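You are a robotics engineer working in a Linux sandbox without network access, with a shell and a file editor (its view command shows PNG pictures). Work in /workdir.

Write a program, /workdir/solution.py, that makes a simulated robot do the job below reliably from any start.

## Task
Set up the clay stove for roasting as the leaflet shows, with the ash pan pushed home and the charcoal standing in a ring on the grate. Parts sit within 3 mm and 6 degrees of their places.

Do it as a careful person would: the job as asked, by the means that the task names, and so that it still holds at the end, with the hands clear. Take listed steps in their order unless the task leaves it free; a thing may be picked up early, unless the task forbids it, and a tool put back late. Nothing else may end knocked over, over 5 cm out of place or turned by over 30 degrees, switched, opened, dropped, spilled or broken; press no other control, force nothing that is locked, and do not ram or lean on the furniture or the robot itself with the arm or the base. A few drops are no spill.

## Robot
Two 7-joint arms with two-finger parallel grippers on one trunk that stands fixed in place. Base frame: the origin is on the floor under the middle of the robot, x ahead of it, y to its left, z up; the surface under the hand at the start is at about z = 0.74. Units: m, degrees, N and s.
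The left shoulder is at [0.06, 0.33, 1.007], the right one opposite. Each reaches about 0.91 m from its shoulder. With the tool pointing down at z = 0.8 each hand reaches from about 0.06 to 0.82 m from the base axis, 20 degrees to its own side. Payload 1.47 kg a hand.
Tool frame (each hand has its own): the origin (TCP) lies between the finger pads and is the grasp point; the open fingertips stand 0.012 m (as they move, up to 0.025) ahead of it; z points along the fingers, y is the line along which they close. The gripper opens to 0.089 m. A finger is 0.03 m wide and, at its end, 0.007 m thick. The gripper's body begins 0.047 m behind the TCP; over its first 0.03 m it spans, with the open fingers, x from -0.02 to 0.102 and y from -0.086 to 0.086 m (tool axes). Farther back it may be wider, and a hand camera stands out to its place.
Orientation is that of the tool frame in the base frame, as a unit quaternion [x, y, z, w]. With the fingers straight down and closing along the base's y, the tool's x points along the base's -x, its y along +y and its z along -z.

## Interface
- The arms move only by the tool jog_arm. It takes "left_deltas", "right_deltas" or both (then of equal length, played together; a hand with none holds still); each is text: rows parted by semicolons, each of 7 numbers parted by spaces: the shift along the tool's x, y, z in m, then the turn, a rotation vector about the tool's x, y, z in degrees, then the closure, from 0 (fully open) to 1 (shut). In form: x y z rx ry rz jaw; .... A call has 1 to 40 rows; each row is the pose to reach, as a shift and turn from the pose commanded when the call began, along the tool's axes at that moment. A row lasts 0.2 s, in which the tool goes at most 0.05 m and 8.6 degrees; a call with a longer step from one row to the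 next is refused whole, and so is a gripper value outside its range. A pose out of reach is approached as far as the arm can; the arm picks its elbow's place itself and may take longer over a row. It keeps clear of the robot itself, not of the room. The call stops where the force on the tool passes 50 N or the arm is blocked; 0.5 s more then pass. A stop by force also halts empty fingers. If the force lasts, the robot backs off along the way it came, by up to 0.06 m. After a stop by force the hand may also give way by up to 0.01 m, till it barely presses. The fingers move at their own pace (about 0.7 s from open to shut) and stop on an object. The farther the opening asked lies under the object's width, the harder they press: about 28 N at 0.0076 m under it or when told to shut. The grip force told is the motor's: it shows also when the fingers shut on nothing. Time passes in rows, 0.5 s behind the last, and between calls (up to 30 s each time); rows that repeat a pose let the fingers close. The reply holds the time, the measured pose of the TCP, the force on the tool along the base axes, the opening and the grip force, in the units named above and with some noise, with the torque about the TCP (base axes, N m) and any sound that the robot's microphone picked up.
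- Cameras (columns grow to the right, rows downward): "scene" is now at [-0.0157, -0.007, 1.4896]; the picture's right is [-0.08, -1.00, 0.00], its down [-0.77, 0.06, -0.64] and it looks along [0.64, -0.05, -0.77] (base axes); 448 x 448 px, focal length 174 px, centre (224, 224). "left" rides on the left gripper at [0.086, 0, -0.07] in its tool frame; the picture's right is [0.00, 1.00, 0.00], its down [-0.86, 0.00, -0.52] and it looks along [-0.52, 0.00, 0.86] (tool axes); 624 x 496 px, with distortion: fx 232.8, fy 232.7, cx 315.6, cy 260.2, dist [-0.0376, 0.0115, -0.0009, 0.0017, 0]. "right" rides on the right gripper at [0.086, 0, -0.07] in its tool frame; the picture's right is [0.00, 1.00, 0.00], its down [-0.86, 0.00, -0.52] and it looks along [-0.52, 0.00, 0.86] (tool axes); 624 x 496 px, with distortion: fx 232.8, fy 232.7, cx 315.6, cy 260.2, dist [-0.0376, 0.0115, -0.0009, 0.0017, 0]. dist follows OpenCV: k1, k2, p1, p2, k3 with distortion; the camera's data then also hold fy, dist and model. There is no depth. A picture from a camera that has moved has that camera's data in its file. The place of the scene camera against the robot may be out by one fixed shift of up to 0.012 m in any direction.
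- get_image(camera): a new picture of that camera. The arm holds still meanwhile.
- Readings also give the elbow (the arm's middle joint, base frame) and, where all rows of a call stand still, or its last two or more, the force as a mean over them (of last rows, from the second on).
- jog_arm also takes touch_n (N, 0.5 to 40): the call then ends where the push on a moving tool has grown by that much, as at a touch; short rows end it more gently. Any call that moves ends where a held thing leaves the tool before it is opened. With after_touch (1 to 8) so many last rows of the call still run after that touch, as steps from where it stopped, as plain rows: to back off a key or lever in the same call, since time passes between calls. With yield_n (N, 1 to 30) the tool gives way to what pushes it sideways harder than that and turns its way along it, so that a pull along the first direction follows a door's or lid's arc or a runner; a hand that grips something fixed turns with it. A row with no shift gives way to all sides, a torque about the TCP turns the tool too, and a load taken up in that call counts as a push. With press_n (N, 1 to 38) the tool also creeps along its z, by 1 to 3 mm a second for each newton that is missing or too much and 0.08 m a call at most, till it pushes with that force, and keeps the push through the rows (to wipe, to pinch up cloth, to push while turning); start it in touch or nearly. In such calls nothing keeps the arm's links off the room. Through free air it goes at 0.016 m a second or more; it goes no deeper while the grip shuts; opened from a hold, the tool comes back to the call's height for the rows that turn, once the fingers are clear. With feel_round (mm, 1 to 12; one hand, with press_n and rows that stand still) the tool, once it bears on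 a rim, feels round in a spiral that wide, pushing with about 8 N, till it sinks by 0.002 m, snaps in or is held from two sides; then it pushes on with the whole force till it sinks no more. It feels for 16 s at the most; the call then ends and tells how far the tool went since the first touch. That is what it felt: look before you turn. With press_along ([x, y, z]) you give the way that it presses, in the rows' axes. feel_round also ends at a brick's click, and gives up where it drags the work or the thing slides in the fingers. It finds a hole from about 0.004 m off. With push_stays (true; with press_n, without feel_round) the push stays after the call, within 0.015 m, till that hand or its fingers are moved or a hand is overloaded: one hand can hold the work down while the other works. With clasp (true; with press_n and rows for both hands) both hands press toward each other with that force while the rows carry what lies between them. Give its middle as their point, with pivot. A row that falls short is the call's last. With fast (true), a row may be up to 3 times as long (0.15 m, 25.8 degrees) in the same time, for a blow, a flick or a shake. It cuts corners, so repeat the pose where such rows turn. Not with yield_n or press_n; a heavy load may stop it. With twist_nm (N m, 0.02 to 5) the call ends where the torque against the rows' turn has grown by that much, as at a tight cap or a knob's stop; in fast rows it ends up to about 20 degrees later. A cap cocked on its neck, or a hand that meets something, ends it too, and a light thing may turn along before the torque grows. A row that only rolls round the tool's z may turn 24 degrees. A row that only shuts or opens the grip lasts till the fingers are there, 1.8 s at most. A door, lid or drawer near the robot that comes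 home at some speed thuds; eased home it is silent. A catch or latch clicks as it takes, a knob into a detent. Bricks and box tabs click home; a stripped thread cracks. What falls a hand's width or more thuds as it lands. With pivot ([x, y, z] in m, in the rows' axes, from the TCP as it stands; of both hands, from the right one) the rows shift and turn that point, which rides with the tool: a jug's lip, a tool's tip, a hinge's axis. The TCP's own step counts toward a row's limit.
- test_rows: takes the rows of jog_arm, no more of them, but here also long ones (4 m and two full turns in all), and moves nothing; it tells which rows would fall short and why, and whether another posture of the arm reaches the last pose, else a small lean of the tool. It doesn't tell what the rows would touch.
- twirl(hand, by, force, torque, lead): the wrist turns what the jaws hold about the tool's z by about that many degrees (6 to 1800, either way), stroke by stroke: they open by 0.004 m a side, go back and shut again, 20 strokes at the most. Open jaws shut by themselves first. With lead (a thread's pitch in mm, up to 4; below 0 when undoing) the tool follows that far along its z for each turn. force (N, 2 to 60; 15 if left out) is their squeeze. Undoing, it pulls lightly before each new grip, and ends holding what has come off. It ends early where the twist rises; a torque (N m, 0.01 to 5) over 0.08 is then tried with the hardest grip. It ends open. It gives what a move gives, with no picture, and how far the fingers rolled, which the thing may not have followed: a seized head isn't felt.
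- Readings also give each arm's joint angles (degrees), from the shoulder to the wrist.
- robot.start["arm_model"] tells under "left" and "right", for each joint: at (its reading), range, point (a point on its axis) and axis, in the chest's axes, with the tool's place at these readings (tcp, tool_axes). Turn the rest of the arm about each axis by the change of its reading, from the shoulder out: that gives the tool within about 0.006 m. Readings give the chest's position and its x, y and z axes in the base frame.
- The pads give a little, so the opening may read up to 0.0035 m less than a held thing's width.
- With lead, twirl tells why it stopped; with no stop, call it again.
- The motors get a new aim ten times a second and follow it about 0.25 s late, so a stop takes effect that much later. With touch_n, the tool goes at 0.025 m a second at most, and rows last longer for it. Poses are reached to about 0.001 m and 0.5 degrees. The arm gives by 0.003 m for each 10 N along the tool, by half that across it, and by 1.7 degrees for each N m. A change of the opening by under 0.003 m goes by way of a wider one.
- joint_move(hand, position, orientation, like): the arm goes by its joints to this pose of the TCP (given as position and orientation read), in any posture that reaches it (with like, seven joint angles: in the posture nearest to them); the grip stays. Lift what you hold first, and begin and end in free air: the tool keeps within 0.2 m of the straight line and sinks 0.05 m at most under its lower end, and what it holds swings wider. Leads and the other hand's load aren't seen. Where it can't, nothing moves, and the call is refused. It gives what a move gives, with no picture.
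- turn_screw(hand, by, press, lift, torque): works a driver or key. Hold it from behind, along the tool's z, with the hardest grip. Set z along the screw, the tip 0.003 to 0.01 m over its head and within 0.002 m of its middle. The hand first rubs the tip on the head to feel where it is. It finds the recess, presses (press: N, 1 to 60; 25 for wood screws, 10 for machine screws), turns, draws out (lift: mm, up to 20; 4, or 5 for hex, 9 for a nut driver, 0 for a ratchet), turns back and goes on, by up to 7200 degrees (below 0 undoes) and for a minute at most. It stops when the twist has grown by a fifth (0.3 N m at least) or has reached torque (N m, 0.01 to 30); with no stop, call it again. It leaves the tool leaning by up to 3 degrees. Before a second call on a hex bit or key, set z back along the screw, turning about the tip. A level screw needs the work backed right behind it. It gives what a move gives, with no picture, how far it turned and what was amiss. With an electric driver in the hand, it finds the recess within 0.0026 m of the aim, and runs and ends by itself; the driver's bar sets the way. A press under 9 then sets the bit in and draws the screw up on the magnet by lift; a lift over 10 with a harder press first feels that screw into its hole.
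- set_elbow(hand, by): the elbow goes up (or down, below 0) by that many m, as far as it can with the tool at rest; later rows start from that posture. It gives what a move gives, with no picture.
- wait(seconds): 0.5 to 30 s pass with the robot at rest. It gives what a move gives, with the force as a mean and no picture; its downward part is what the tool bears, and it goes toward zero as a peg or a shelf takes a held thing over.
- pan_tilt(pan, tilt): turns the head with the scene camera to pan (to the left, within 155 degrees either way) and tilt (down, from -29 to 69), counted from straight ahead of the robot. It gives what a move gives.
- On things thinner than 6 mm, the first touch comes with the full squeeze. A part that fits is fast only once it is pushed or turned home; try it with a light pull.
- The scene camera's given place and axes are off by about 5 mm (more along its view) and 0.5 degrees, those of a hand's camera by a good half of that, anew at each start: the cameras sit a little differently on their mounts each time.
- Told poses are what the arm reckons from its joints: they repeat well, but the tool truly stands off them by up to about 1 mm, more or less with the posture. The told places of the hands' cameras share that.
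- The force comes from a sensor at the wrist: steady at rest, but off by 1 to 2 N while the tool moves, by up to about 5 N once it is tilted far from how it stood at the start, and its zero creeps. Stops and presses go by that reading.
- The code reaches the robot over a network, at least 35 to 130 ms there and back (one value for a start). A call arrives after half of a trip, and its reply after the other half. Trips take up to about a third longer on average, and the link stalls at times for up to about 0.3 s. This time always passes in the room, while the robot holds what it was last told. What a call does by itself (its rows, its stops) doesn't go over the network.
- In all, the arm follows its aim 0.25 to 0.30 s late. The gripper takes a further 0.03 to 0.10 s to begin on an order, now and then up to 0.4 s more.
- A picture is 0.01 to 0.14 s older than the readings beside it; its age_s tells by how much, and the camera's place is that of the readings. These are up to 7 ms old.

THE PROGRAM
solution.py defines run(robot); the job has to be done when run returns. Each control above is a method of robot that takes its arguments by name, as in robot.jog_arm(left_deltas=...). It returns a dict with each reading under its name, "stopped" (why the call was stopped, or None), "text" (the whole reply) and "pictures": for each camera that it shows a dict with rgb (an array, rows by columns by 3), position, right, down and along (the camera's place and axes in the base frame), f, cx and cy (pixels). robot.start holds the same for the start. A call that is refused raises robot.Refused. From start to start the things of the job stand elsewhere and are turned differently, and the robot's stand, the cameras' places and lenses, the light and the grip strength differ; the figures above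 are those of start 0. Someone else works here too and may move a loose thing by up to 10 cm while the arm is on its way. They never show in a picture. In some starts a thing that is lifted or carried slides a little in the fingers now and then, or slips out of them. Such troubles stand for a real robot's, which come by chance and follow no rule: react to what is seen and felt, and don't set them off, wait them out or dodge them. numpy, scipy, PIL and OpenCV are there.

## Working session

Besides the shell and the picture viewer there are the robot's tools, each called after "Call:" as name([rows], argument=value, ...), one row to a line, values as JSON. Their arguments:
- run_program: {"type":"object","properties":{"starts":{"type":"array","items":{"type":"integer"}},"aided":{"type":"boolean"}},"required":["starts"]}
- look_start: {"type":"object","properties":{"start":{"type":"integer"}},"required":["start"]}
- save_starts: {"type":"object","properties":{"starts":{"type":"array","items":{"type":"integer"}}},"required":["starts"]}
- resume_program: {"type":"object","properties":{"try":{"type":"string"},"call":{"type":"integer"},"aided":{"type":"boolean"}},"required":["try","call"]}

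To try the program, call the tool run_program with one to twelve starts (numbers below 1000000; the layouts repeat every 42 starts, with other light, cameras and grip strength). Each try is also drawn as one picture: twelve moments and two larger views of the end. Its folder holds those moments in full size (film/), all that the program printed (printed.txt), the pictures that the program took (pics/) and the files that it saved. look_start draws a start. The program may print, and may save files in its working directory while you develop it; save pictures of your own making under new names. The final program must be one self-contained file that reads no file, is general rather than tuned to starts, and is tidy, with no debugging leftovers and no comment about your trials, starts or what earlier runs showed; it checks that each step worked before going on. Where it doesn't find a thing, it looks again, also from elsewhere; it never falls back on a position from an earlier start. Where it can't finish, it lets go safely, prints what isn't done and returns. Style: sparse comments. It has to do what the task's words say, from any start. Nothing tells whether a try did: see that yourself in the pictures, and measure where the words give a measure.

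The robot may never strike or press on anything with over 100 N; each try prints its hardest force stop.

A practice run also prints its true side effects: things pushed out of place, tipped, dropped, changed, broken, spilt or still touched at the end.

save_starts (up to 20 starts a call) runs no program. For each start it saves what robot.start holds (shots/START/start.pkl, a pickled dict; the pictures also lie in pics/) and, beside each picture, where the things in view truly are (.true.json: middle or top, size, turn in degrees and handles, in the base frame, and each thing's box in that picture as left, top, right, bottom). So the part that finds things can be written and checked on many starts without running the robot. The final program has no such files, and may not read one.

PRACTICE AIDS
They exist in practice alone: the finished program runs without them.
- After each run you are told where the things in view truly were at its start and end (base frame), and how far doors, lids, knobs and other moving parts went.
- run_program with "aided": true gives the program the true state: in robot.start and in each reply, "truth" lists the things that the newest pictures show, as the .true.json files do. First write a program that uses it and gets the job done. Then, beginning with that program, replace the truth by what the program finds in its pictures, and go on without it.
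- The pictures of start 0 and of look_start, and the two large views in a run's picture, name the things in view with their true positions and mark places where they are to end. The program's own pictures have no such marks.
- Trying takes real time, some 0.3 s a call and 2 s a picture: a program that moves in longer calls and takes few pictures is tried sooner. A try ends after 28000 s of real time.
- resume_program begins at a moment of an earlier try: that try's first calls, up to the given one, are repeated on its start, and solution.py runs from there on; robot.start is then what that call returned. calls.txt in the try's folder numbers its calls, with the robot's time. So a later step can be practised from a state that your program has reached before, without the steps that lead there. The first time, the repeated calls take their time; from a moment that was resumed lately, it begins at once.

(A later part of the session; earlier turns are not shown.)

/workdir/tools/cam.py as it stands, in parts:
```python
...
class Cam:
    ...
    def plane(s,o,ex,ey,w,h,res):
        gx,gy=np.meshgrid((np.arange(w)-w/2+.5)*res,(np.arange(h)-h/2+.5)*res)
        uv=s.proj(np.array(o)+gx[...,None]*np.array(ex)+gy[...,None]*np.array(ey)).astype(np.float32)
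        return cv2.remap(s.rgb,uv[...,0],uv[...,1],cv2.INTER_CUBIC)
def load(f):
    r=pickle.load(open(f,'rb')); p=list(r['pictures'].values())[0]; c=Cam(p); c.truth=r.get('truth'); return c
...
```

```bash
cd /workdir/runs/006_start0; cat printed.txt | cut -c1-330 | head -75; ls *.pkl
```

```text
left jm [0.4  0.4  1.05] err mm [0.  0.  0.2] deg 0.32 None [0.0, 0.1, 0.1] [-28. -27.  13. 128.   6.  78. 163.] 0.0 [-28.1, -26.7, 13.0, 128.0, 6.2, 78.0, 162.3] 6.8
right go [ 0.7222 -0.5     0.9731] err mm [0.4 0.4 0.9] deg 0.19 None [-1.9, 1.7, -3.3] [130.3, -29.5, -150.9, 115.3, -38.4, -22.1, -167.9] 10.6
right go [ 0.8402 -0.55    0.9011] err mm [ 0.  -0.7 -0.1] deg 0.15 None [-2.0, 2.0, -3.6] [134.6, -62.8, -145.7, 73.9, -61.0, -8.0, -158.9] 12.2
right go [ 0.8472 -0.545   0.8931] err mm [-0.3  1.4  0. ] deg 0.15 None [-1.6, 2.4, -3.1] [136.6, -64.1, -147.1, 71.9, -60.7, -8.4, -158.2] 13.1
right go [ 0.8402 -0.45    0.9011] err mm [-0.7 -3.2 -0.9] deg 0.19 None [-1.7, 1.8, -3.1] [160.9, -50.9, -176.1, 85.9, -38.1, -21.5, -154.4] 15.2
right go [ 0.8402 -0.35    0.9011] err mm [ -0.4 -14.3   1. ] deg 1.16 None [-1.3, 1.3, -2.9] [172.2, -47.3, -176.4, 93.1, -12.0, -22.0, -173.5] 16.5
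right go [ 0.8402 -0.25    0.9011] err mm [   0.6 -101.5    1.3] deg 1.72 None [-1.7, 1.4, -3.3] [173.1, -47.4, -176.0, 93.0, -10.6, -22.0, -174.3] 18.2
right go [ 0.9022 -0.55    1.0181] err mm [ 0.2  1.7 -0.5] deg 0.28 None [-1.6, 1.6, -3.2] [135.8, -78.4, -103.2, 48.0, -76.6, 26.1, -175.4] 21.3
right go [ 0.9022 -0.45    1.0181] err mm [ 0.4 -2.  -0.3] deg 0.63 None [-1.6, 1.1, -2.6] [137.6, -70.9, -111.9, 58.8, -88.7, 22.8, -150.5] 22.6
right go [ 0.9022 -0.35    1.0181] err mm [-0.1 -0.3  0.6] deg 0.34 None [-1.7, 1.1, -3.5] [144.2, -66.1, -115.6, 62.7, -97.4, 25.7, -132.9] 23.9
right go [ 0.55 -0.35  1.05] err mm [-0.2  0.1  0.6] deg 0.81 None [-0.2, -0.2, -0.1] [103.5, -41.0, -79.3, 98.5, -40.0, 90.0, -153.4] 26.3
right jm [ 0.685 -0.083  1.   ] err mm [-0.1  0.2 -0.3] deg 0.43 None [-0.1, 0.0, 0.0] [  21.   49.    2.   39.   -2.   92. -158.] 0.0 [20.9, 50.4, 2.0, 37.0, -1.7, 93.0, -157.7] 3.4
right jm [ 0.655 -0.135  1.   ] err mm [-0.3  0.2  0.1] deg 0.3 None [0.2, 0.0, 0.2] [  18.   32.    0.   68.    0.   80. -102.] 0.0 [18.3, 32.0, -0.2, 67.6, 0.1, 80.5, -101.7] 2.0
right jm [ 0.595 -0.135  1.   ] err mm [-0.2  0.2  0.5] deg 0.11 None [0.0, 0.0, 0.1] [ 20.  19.   0.  88.   0.  74. -40.] 0.0 [20.9, 18.5, -1.0, 87.6, 0.3, 73.8, -40.1] 2.1
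right jm [ 0.565 -0.083  1.   ] err mm [0.1 0.3 0. ] deg 0.36 None [-0.1, 0.0, 0.2] [26. 17.  0. 90.  0. 73. 26.] 0.0 [27.6, 17.1, -1.8, 89.7, 0.5, 73.3, 26.1] 2.1
right jm [ 0.595 -0.031  1.   ] err mm [-0.2  0.2  0.2] deg 0.28 None [0.0, -0.2, 0.2] [29. 28.  0. 73.  0. 78. 89.] 0.0 [29.2, 28.6, 0.1, 72.9, -0.2, 78.7, 89.1] 2.1
right jm [ 0.655 -0.031  1.   ] err mm [-0.2  0.   0.6] deg 0.28 None [-0.2, -0.1, 0.3] [ 27.  46.   0.  45.   0.  89. 147.] 0.0 [27.3, 46.2, -1.4, 44.1, 0.9, 89.9, 146.3] 2.0
right jm [ 0.45 -0.15  1.  ] err mm [-0.4  0.6  0.9] deg 0.28 None [0.1, -0.1, 0.3] [  25.   -9.   -0.  121.   -0.   68. -155.] 0.0 [21.2, -9.0, 3.4, 121.1, 0.7, 67.7, -155.8] 6.8
right go [ 0.489 -0.078  0.86 ] err mm [-0.5 -1.4 -1. ] deg 0.43 None [-0.4, -0.1, 0.0] [24.1, 13.1, 6.6, 119.5, -2.3, 47.9, -147.9] 48.3
right go [ 0.489 -0.078  0.8  ] err mm [1.  0.5 7.9] deg 0.49 stopped in row 2 (right hand): the force on the tool passed its limit at 50 N (the readings are from after the stop); the commanded pose is now the measured one [-1.0, -0.5, 1.4] [27.9, 18.5, 2.7, 121.8, -1.6, 39.3, -148.3] 49.6
right grip 1.0 0.0352 27.6 [-0.1, 0.0, 0.4]
right go [ 0.489 -0.078  0.86 ] err mm [ 0.4  0.5 -0.7] deg 0.23 None [0.6, -0.3, -0.4] [27.1, 13.1, 3.5, 119.4, -1.1, 47.5, -148.6] 52.2
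time_s: 53.8
left_position: [0.4, 0.4001, 1.0502]
left_orientation: [0.001, 1.0, -0.002, 0.002]
left_wrist_force: [0.0, 0.0, 0.0]
left_mean force: [-0.03, 0.14, -0.02]
left_moment: [0.0, 0.0, 0.0]
left_width: 0.0887
left_finger_force: 0.1
left_joint angles: [-28.1, -26.7, 13.0, 128.0, 6.2, 78.0, 162.2]
left_elbow: [-0.01, 0.279, 1.2921]
right_position: [0.4896, -0.0773, 0.8594]
right_orientation: [0.001, 1.0, 0.0, 0.0]
right_wrist_force: [-0.2, -0.3, -0.3]
right_mean force: [-0.04, -0.26, -0.31]
right_moment: [0.05, -0.03, 0.02]
right_width: 0.0352
right_finger_force: 27.8
right_joint angles: [27.2, 13.1, 3.5, 119.4, -1.1, 47.5, -148.6]
right_elbow: [0.163, -0.2738, 1.2802]
chest position: [-0.0, -0.0001, 1.007]
chest axes: [[1.0, 0.0, 0.0], [0.0, 1.0, 0.0], [0.0, 0.0, 1.0]]
head pan, tilt: [-4.6, 50.4]
stops so far: 1, the hardest at 50 N
right go [ 0.33 -0.2   0.86] err mm [ 0.5 -0.8  0.5] deg 0.53 None [0.1, -0.1, -0.4] [24.4, -24.1, 1.2, 159.2, 0.6, 45.0, -155.3] 55.6
right go [ 0.33  -0.2    0.795] err mm [ 1.1 -0.7 13.3] deg 0.2 stopped in row 2 (right hand): the force on the tool changed by as much as was asked; the commanded pose now lies on the row's line, as far along as the tool got [-0.1, -0.2, 0.7] [24.6, -14.6, 1.0, 162.4, 0.3, 32.4, -154.8] 58.7
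right grip 0 0.0883 0.0 [-0.1, -0.2, -0.1]
right go [ 0.33 -0.2   0.86] err mm [-1.   0.5 -0.3] deg 0.49 None [-0.1, -0.1, 0.3] [25.0, -24.8, 0.9, 160.1, 0.4, 44.3, -154.3] 61.1
right go [ 0.44  -0.083  0.84 ] err mm [-0.2 -0.2 -0.8] deg 0.52 None [-0.9, 0.4, -1.1] [7.8, 1.4, 25.6, 145.3, -64.3, 18.4, -87.1] 62.5
right go [ 0.47  -0.083  0.8  ] err mm [0.7 0.9 0.4] deg 0.38 None [-0.9, 0.6, -1.2] [9.3, 13.0, 22.6, 138.2, -96.1, 21.6, -59.9] 63.8
right go [ 0.47  -0.123  0.8  ] err mm [ 0.3 -0.8  0.7] deg 0.27 None [-0.9, 0.1, -1.6] [1.5, 11.4, 19.6, 138.7, -124.1, 8.0, -53.2] 65.0
right go [ 0.44  -0.123  0.9  ] err mm [ 0.4 -0.6 -0.7] deg 0.47 None [-0.2, 0.0, 0.2] [5.2, -2.2, 23.0, 131.1, 1.6, 51.0, -153.0] 67.9
right go [ 0.438 -0.311  0.9  ] err mm [-0.6 -0.7 -0.1] deg 0.26 None [-0.3, -0.2, 0.1] [9.9, -12.4, -7.0, 141.8, -1.9, 50.7, -175.9] 69.5
right go [ 0.438 -0.311  0.772] err mm [-0.3  0.6  0.4] deg 0.34 None [-0.3, 0.3, 0.5] [102.2, -31.4, -103.8, 144.2, -52.1, 40.1, -139.3] 72.0
right grip 1.0 0.0236 26.9 [-1.9, 2.8, 15.2]
right go [ 0.438 -0.311  1.   ] err mm [-0.5 -2.  -6. ] deg 0.57 None [0.0, 0.3, 0.2] [74.2, -39.8, -57.3, 128.7, -33.1, 78.3, -148.2] 75.7
REFUSED it found no way there; nothing moved [ 0.4 -0.1  1. ] [  73. -110. -110.  158.  -71.   42. -169.] 0.3419411904005303
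left jm [0.4   0.12  1.086] err mm [-0.2 -0.2 -0.3] deg 0.0 None [0.1, 0.1, 0.3] [  87. -110.  -85.  155.  -64.   45. -169.] 0.2597 [108.5, -79.0, -83.4, 121.8, -166.6, -39.0, -90.6] 5.9
left go [0.4   0.05  1.086] err mm [-0.3  0.3  0.4] deg 0.0 None [-0.1, 0.0, 0.4] [117.6, -74.0, -87.8, 122.7, -153.9, -31.1, -103.2] 82.7
left go [0.4   0.15  1.086] err mm [ 0.2 -0.3  0.4] deg 0.19 None [0.1, -0.3, 0.4] [104.3, -70.4, -89.9, 121.9, -153.1, -46.0, -104.1] 84.0
right jm [ 0.4 -0.1  1. ] err mm [0.1 0.2 0.1] deg 0.28 None [-0.1, -0.2, -0.1] [  34.  -12.   -0.  125.   -0.   68. -146.] 0.0 [33.7, -12.6, 0.3, 124.8, 0.1, 67.6, -145.8] 1.9
right jm [ 0.4 -0.1  1. ] err mm [ 0.3 -0.1  0.4] deg 0.0 None [0.1, -0.1, -0.1] [ 34. -12.  -0. 125.  -0.  68. -56.] 0.0 [33.3, -12.5, 0.7, 124.6, 0.1, 67.8, -56.1] 2.7
right jm [ 0.438 -0.311  0.9  ] err mm [ 0.1 -0.1 -0.4] deg 0.43 None [-0.4, 0.0, 0.0] [  24.  -13.  -20.  142.   -6.   51. -169.] 0.017 [29.1, -13.4, -25.5, 141.5, -7.8, 51.1, -170.6] 3.1
right go [ 0.438 -0.311  0.765] err mm [ 0.5  0.2 13.2] deg 0.43 stopped in row 3 (right hand): the force on the tool changed by as much as was asked; the commanded pose now lies on the row's line, as far along as the tool got [-0.2, -0.2, 1.0] [99.3, -34.3, -100.7, 144.0, -54.2, 42.9, -138.5] 98.6
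right grip 0 0.0887 0.0 [-0.1, -0.1, 0.2]
right go [ 0.438 -0.311  0.9  ] err mm [ 0.3 -0.3  0.4] deg 0.38 None [-0.2, -0.1, 0.0] [78.5, -38.4, -69.6, 138.9, -40.4, 63.3, -145.4] 101.2
left jm [0.6 0.2 1. ] err mm [ 0.2 -0.4 -0.3] deg 0.28 None [0.2, 0.2, 0.1] [   7.   16.    7.   92.   -2.   73. -165.] 0.0 [7.3, 15.8, 7.3, 91.7, -1.9, 72.7, -164.9] 3.9
left go [0.7   0.133 0.86 ] err mm [0.  0.1 1.4] deg 0.34 None [0.0, 0.4, 0.0] [12.3, 46.3, 7.8, 67.2, -6.0, 66.6, -160.2] 107.5
left go [0.66  0.133 0.86 ] err mm [ 0.   0.4 -1.5] deg 0.43 None [0.0, 0.0, -0.2] [12.1, 37.7, 8.4, 82.2, -6.4, 60.5, -158.3] 109.2
left go [0.66 0.2  0.88] err mm [ -0.8 -34.8 -10.4] deg 44.46 None [0.1, 0.2, 0.0] [-30.2, 83.8, 99.7, 79.4, -85.6, 100.9, -175.3] 112.1
left go [0.66 0.17 0.84] err mm [-0.7 -3.1 30.3] deg 48.65 None [0.2, 0.2, -0.1] [-29.5, 87.8, 104.5, 79.5, -90.4, 104.8, -175.3] 113.8
left go [0.72 0.26 0.87] err mm [ 0.6 -0.1 -1.2] deg 0.66 None [0.1, 0.2, 0.0] [-29.8, 86.5, 103.5, 64.3, -92.3, 103.2, -145.2] 115.7
shot_001_leafall.pkl
shot_002_leafA.pkl
shot_003_leafB.pkl
shot_004_leafC.pkl
shot_005_leafD.pkl
shot_006_leafE.pkl
shot_007_leafF.pkl
shot_008_leafG.pkl
shot_009_leafH.pkl
shot_010_stove0.pkl
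shot_011_stove-60.pkl
shot_012_stove-120.pkl
shot_013_stove180.pkl
shot_014_stove120.pkl
shot_015_stove60.pkl
shot_016_briq.pkl
shot_017_briq2.pkl
shot_018_briq3.pkl
shot_019_briq4.pkl
shot_020_door.pkl
shot_021_door2.pkl
shot_022_door3.pkl
shot_023_rest.pkl
shot_024_rest2.pkl
shot_025_rest3.pkl
shot_026_restunder.pkl
shot_027_restunder2.pkl
shot_028_lefthand.pkl
shot_029_righthand.pkl
shot_030_righthand2.pkl
shot_031_pan1.pkl
shot_032_pan2.pkl
shot_033_pan3.pkl
shot_034_pan4.pkl
shot_035_grate.pkl
```

```bash
cd /workdir; cat > tools/showp.py <<'E'
import sys,cv2,numpy as np,pickle
out,sc,cols=sys.argv[1],float(sys.argv[2]),int(sys.argv[3])
def ld(f):
    r=pickle.load(open(f,'rb')); return list(r['pictures'].values())[0]['rgb'][::-1,::-1,::-1]
ims=[cv2.resize(ld(f),None,fx=sc,fy=sc,interpolation=cv2.INTER_CUBIC) for f in sys.argv[4:]]
while len(ims)%cols: ims.append(np.zeros_like(ims[0]))
cv2.imwrite(out,np.vstack([np.hstack(ims[i:i+cols]) for i in range(0,len(ims),cols)]))
E
python3 - <<'E'
import sys; sys.path.insert(0,'/workdir/tools')
from cam import *
D='/workdir/runs/006_start0/'
a=np.radians(28); up=np.array([np.sin(a),0,np.cos(a)])
o=np.array([0.803,-0.55,0.741])+0.075*up
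ims=[load(D+f).plane(o,[0,-1,0],-up,900,1200,0.00013) for f in ['shot_002_leafA.pkl','shot_003_leafB.pkl']]
cv2.imwrite('/workdir/v/a.png',np.hstack(ims)[:,:,::-1])
o=np.array([0.803,-0.45,0.741])+0.075*up
ims=[load(D+'shot_004_leafC.pkl').plane(o,[0,-1,0],-up,900,1200,0.00013)]
o=np.array([0.803,-0.55,0.741])+0.215*up
ims.append(load(D+'shot_007_leafF.pkl').plane(o,[0,-1,0],-up,900,1200,0.00013))
cv2.imwrite('/workdir/v/b.png',np.hstack(ims)[:,:,::-1])
E
```

```text
(no output)
```

View /workdir/v/a.png

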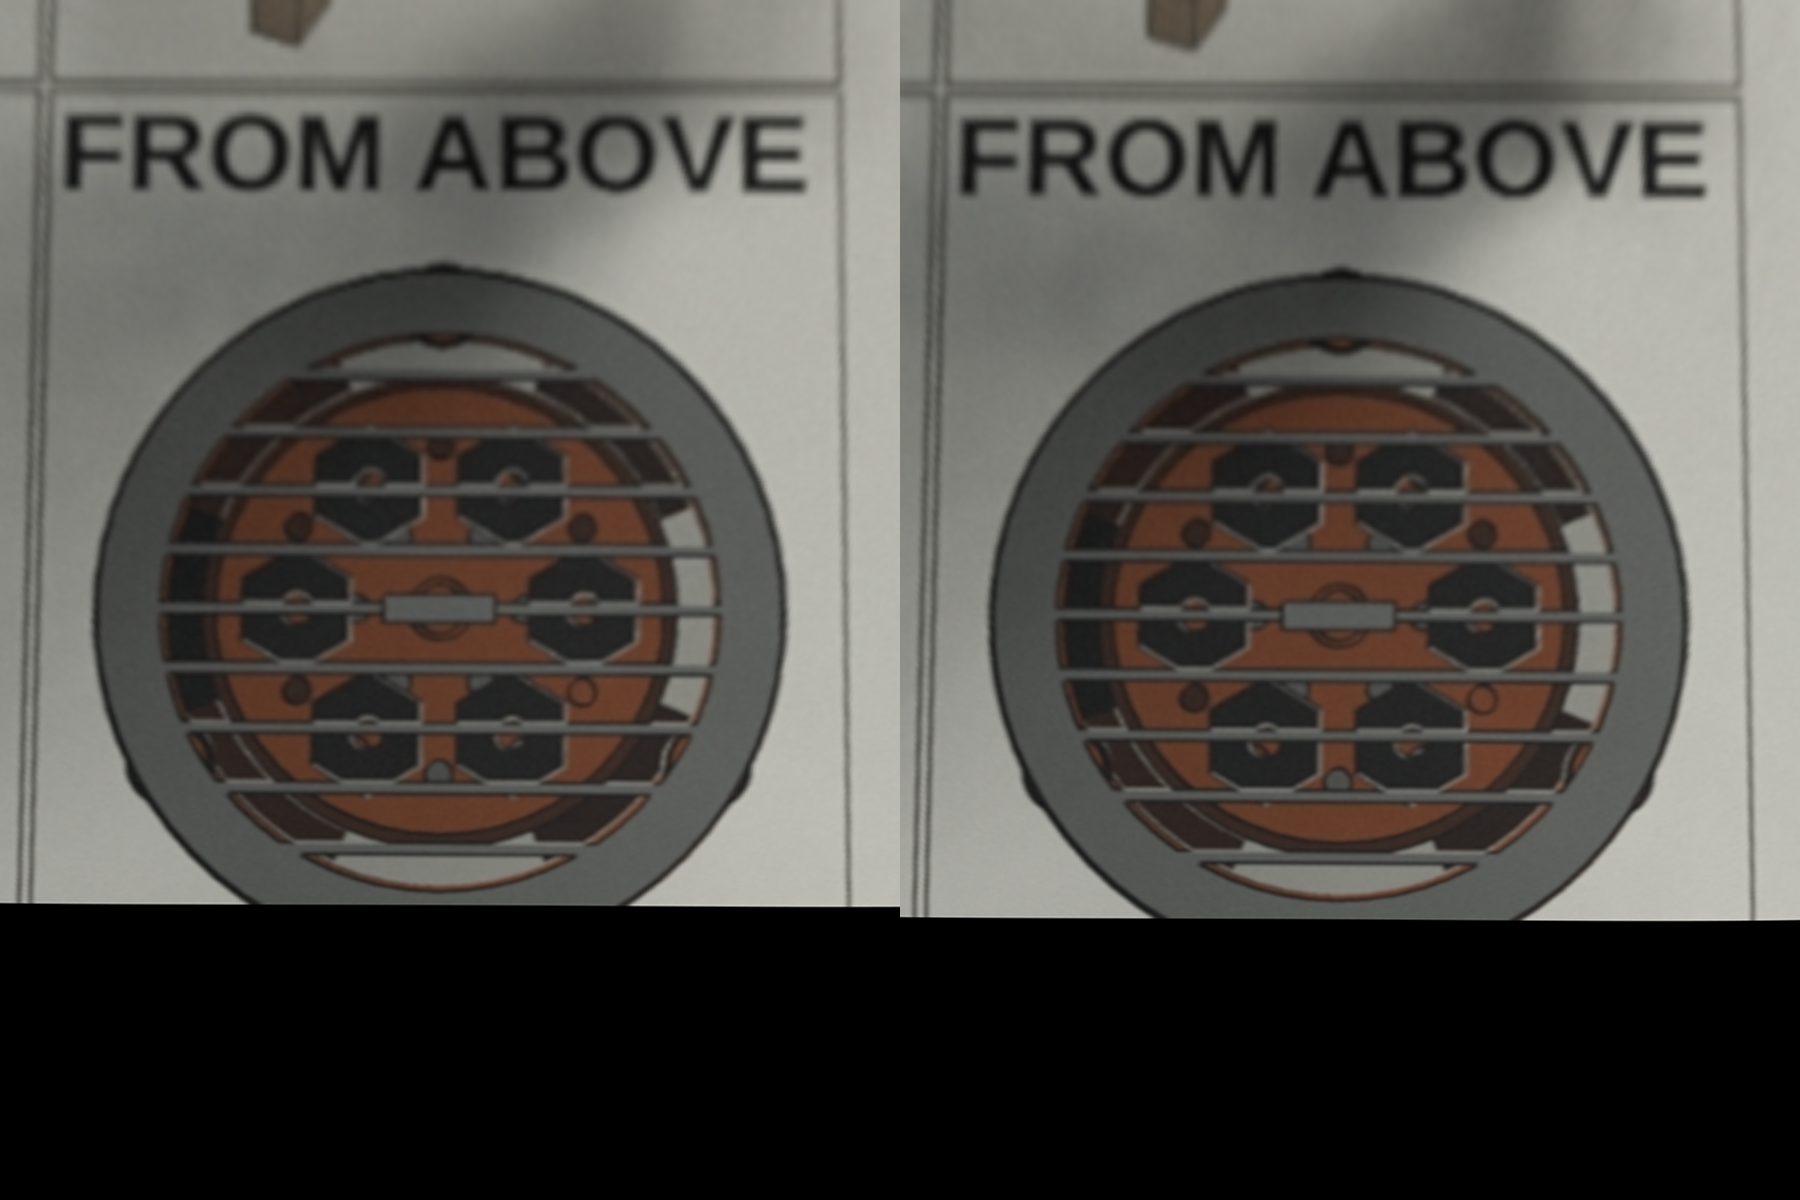

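View /workdir/v/b.png

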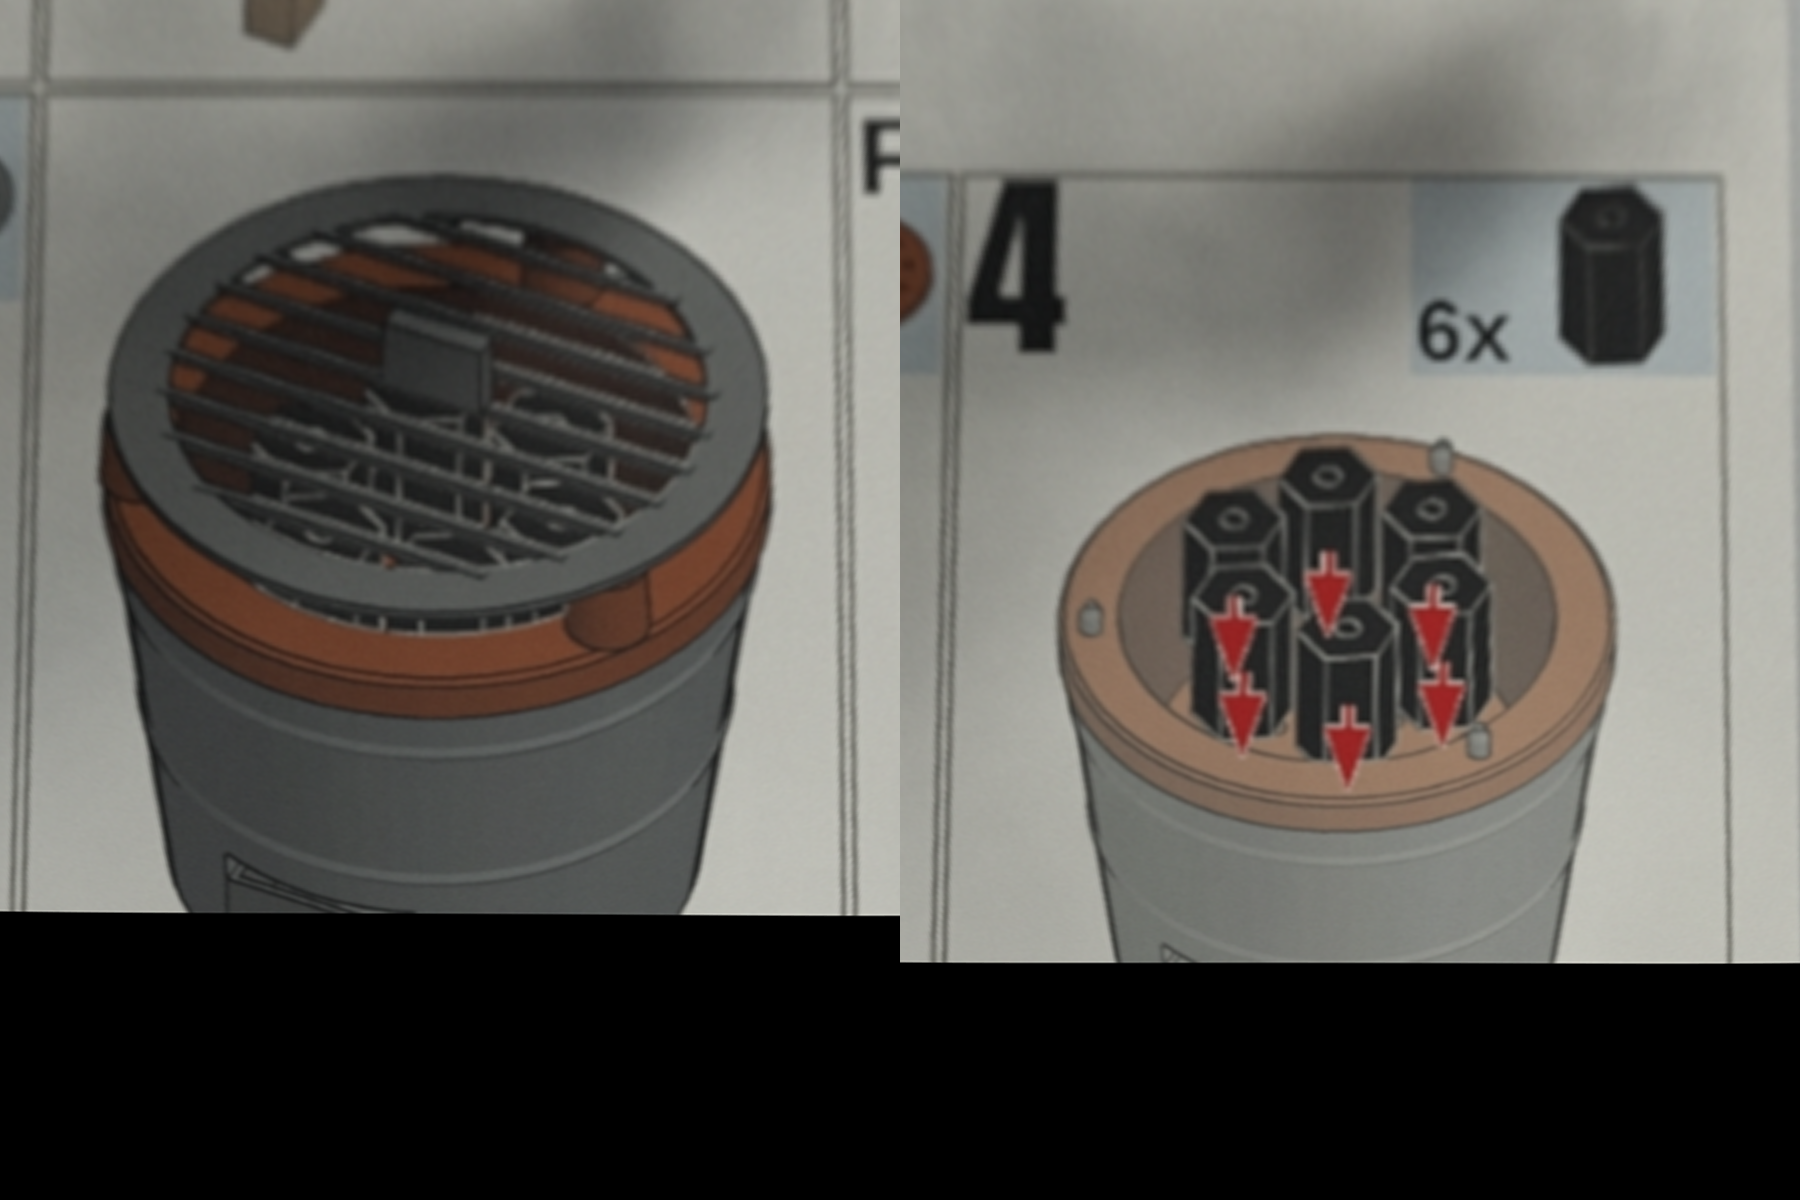

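```bash
cd /workdir; D=runs/006_start0; python3 tools/showp.py v/a.png 1.5 2 $D/shot_01[0-3]*.pkl; python3 tools/showp.py v/b.png 1.5 2 $D/shot_016*.pkl $D/shot_019*.pkl $D/shot_021*.pkl $D/shot_022*.pkl;  python3 tools/showp.py v/c.png 1.5 2 $D/shot_025*.pkl $D/shot_027*.pkl $D/shot_029*.pkl $D/shot_030*.pkl
```

```text
(no output)
```

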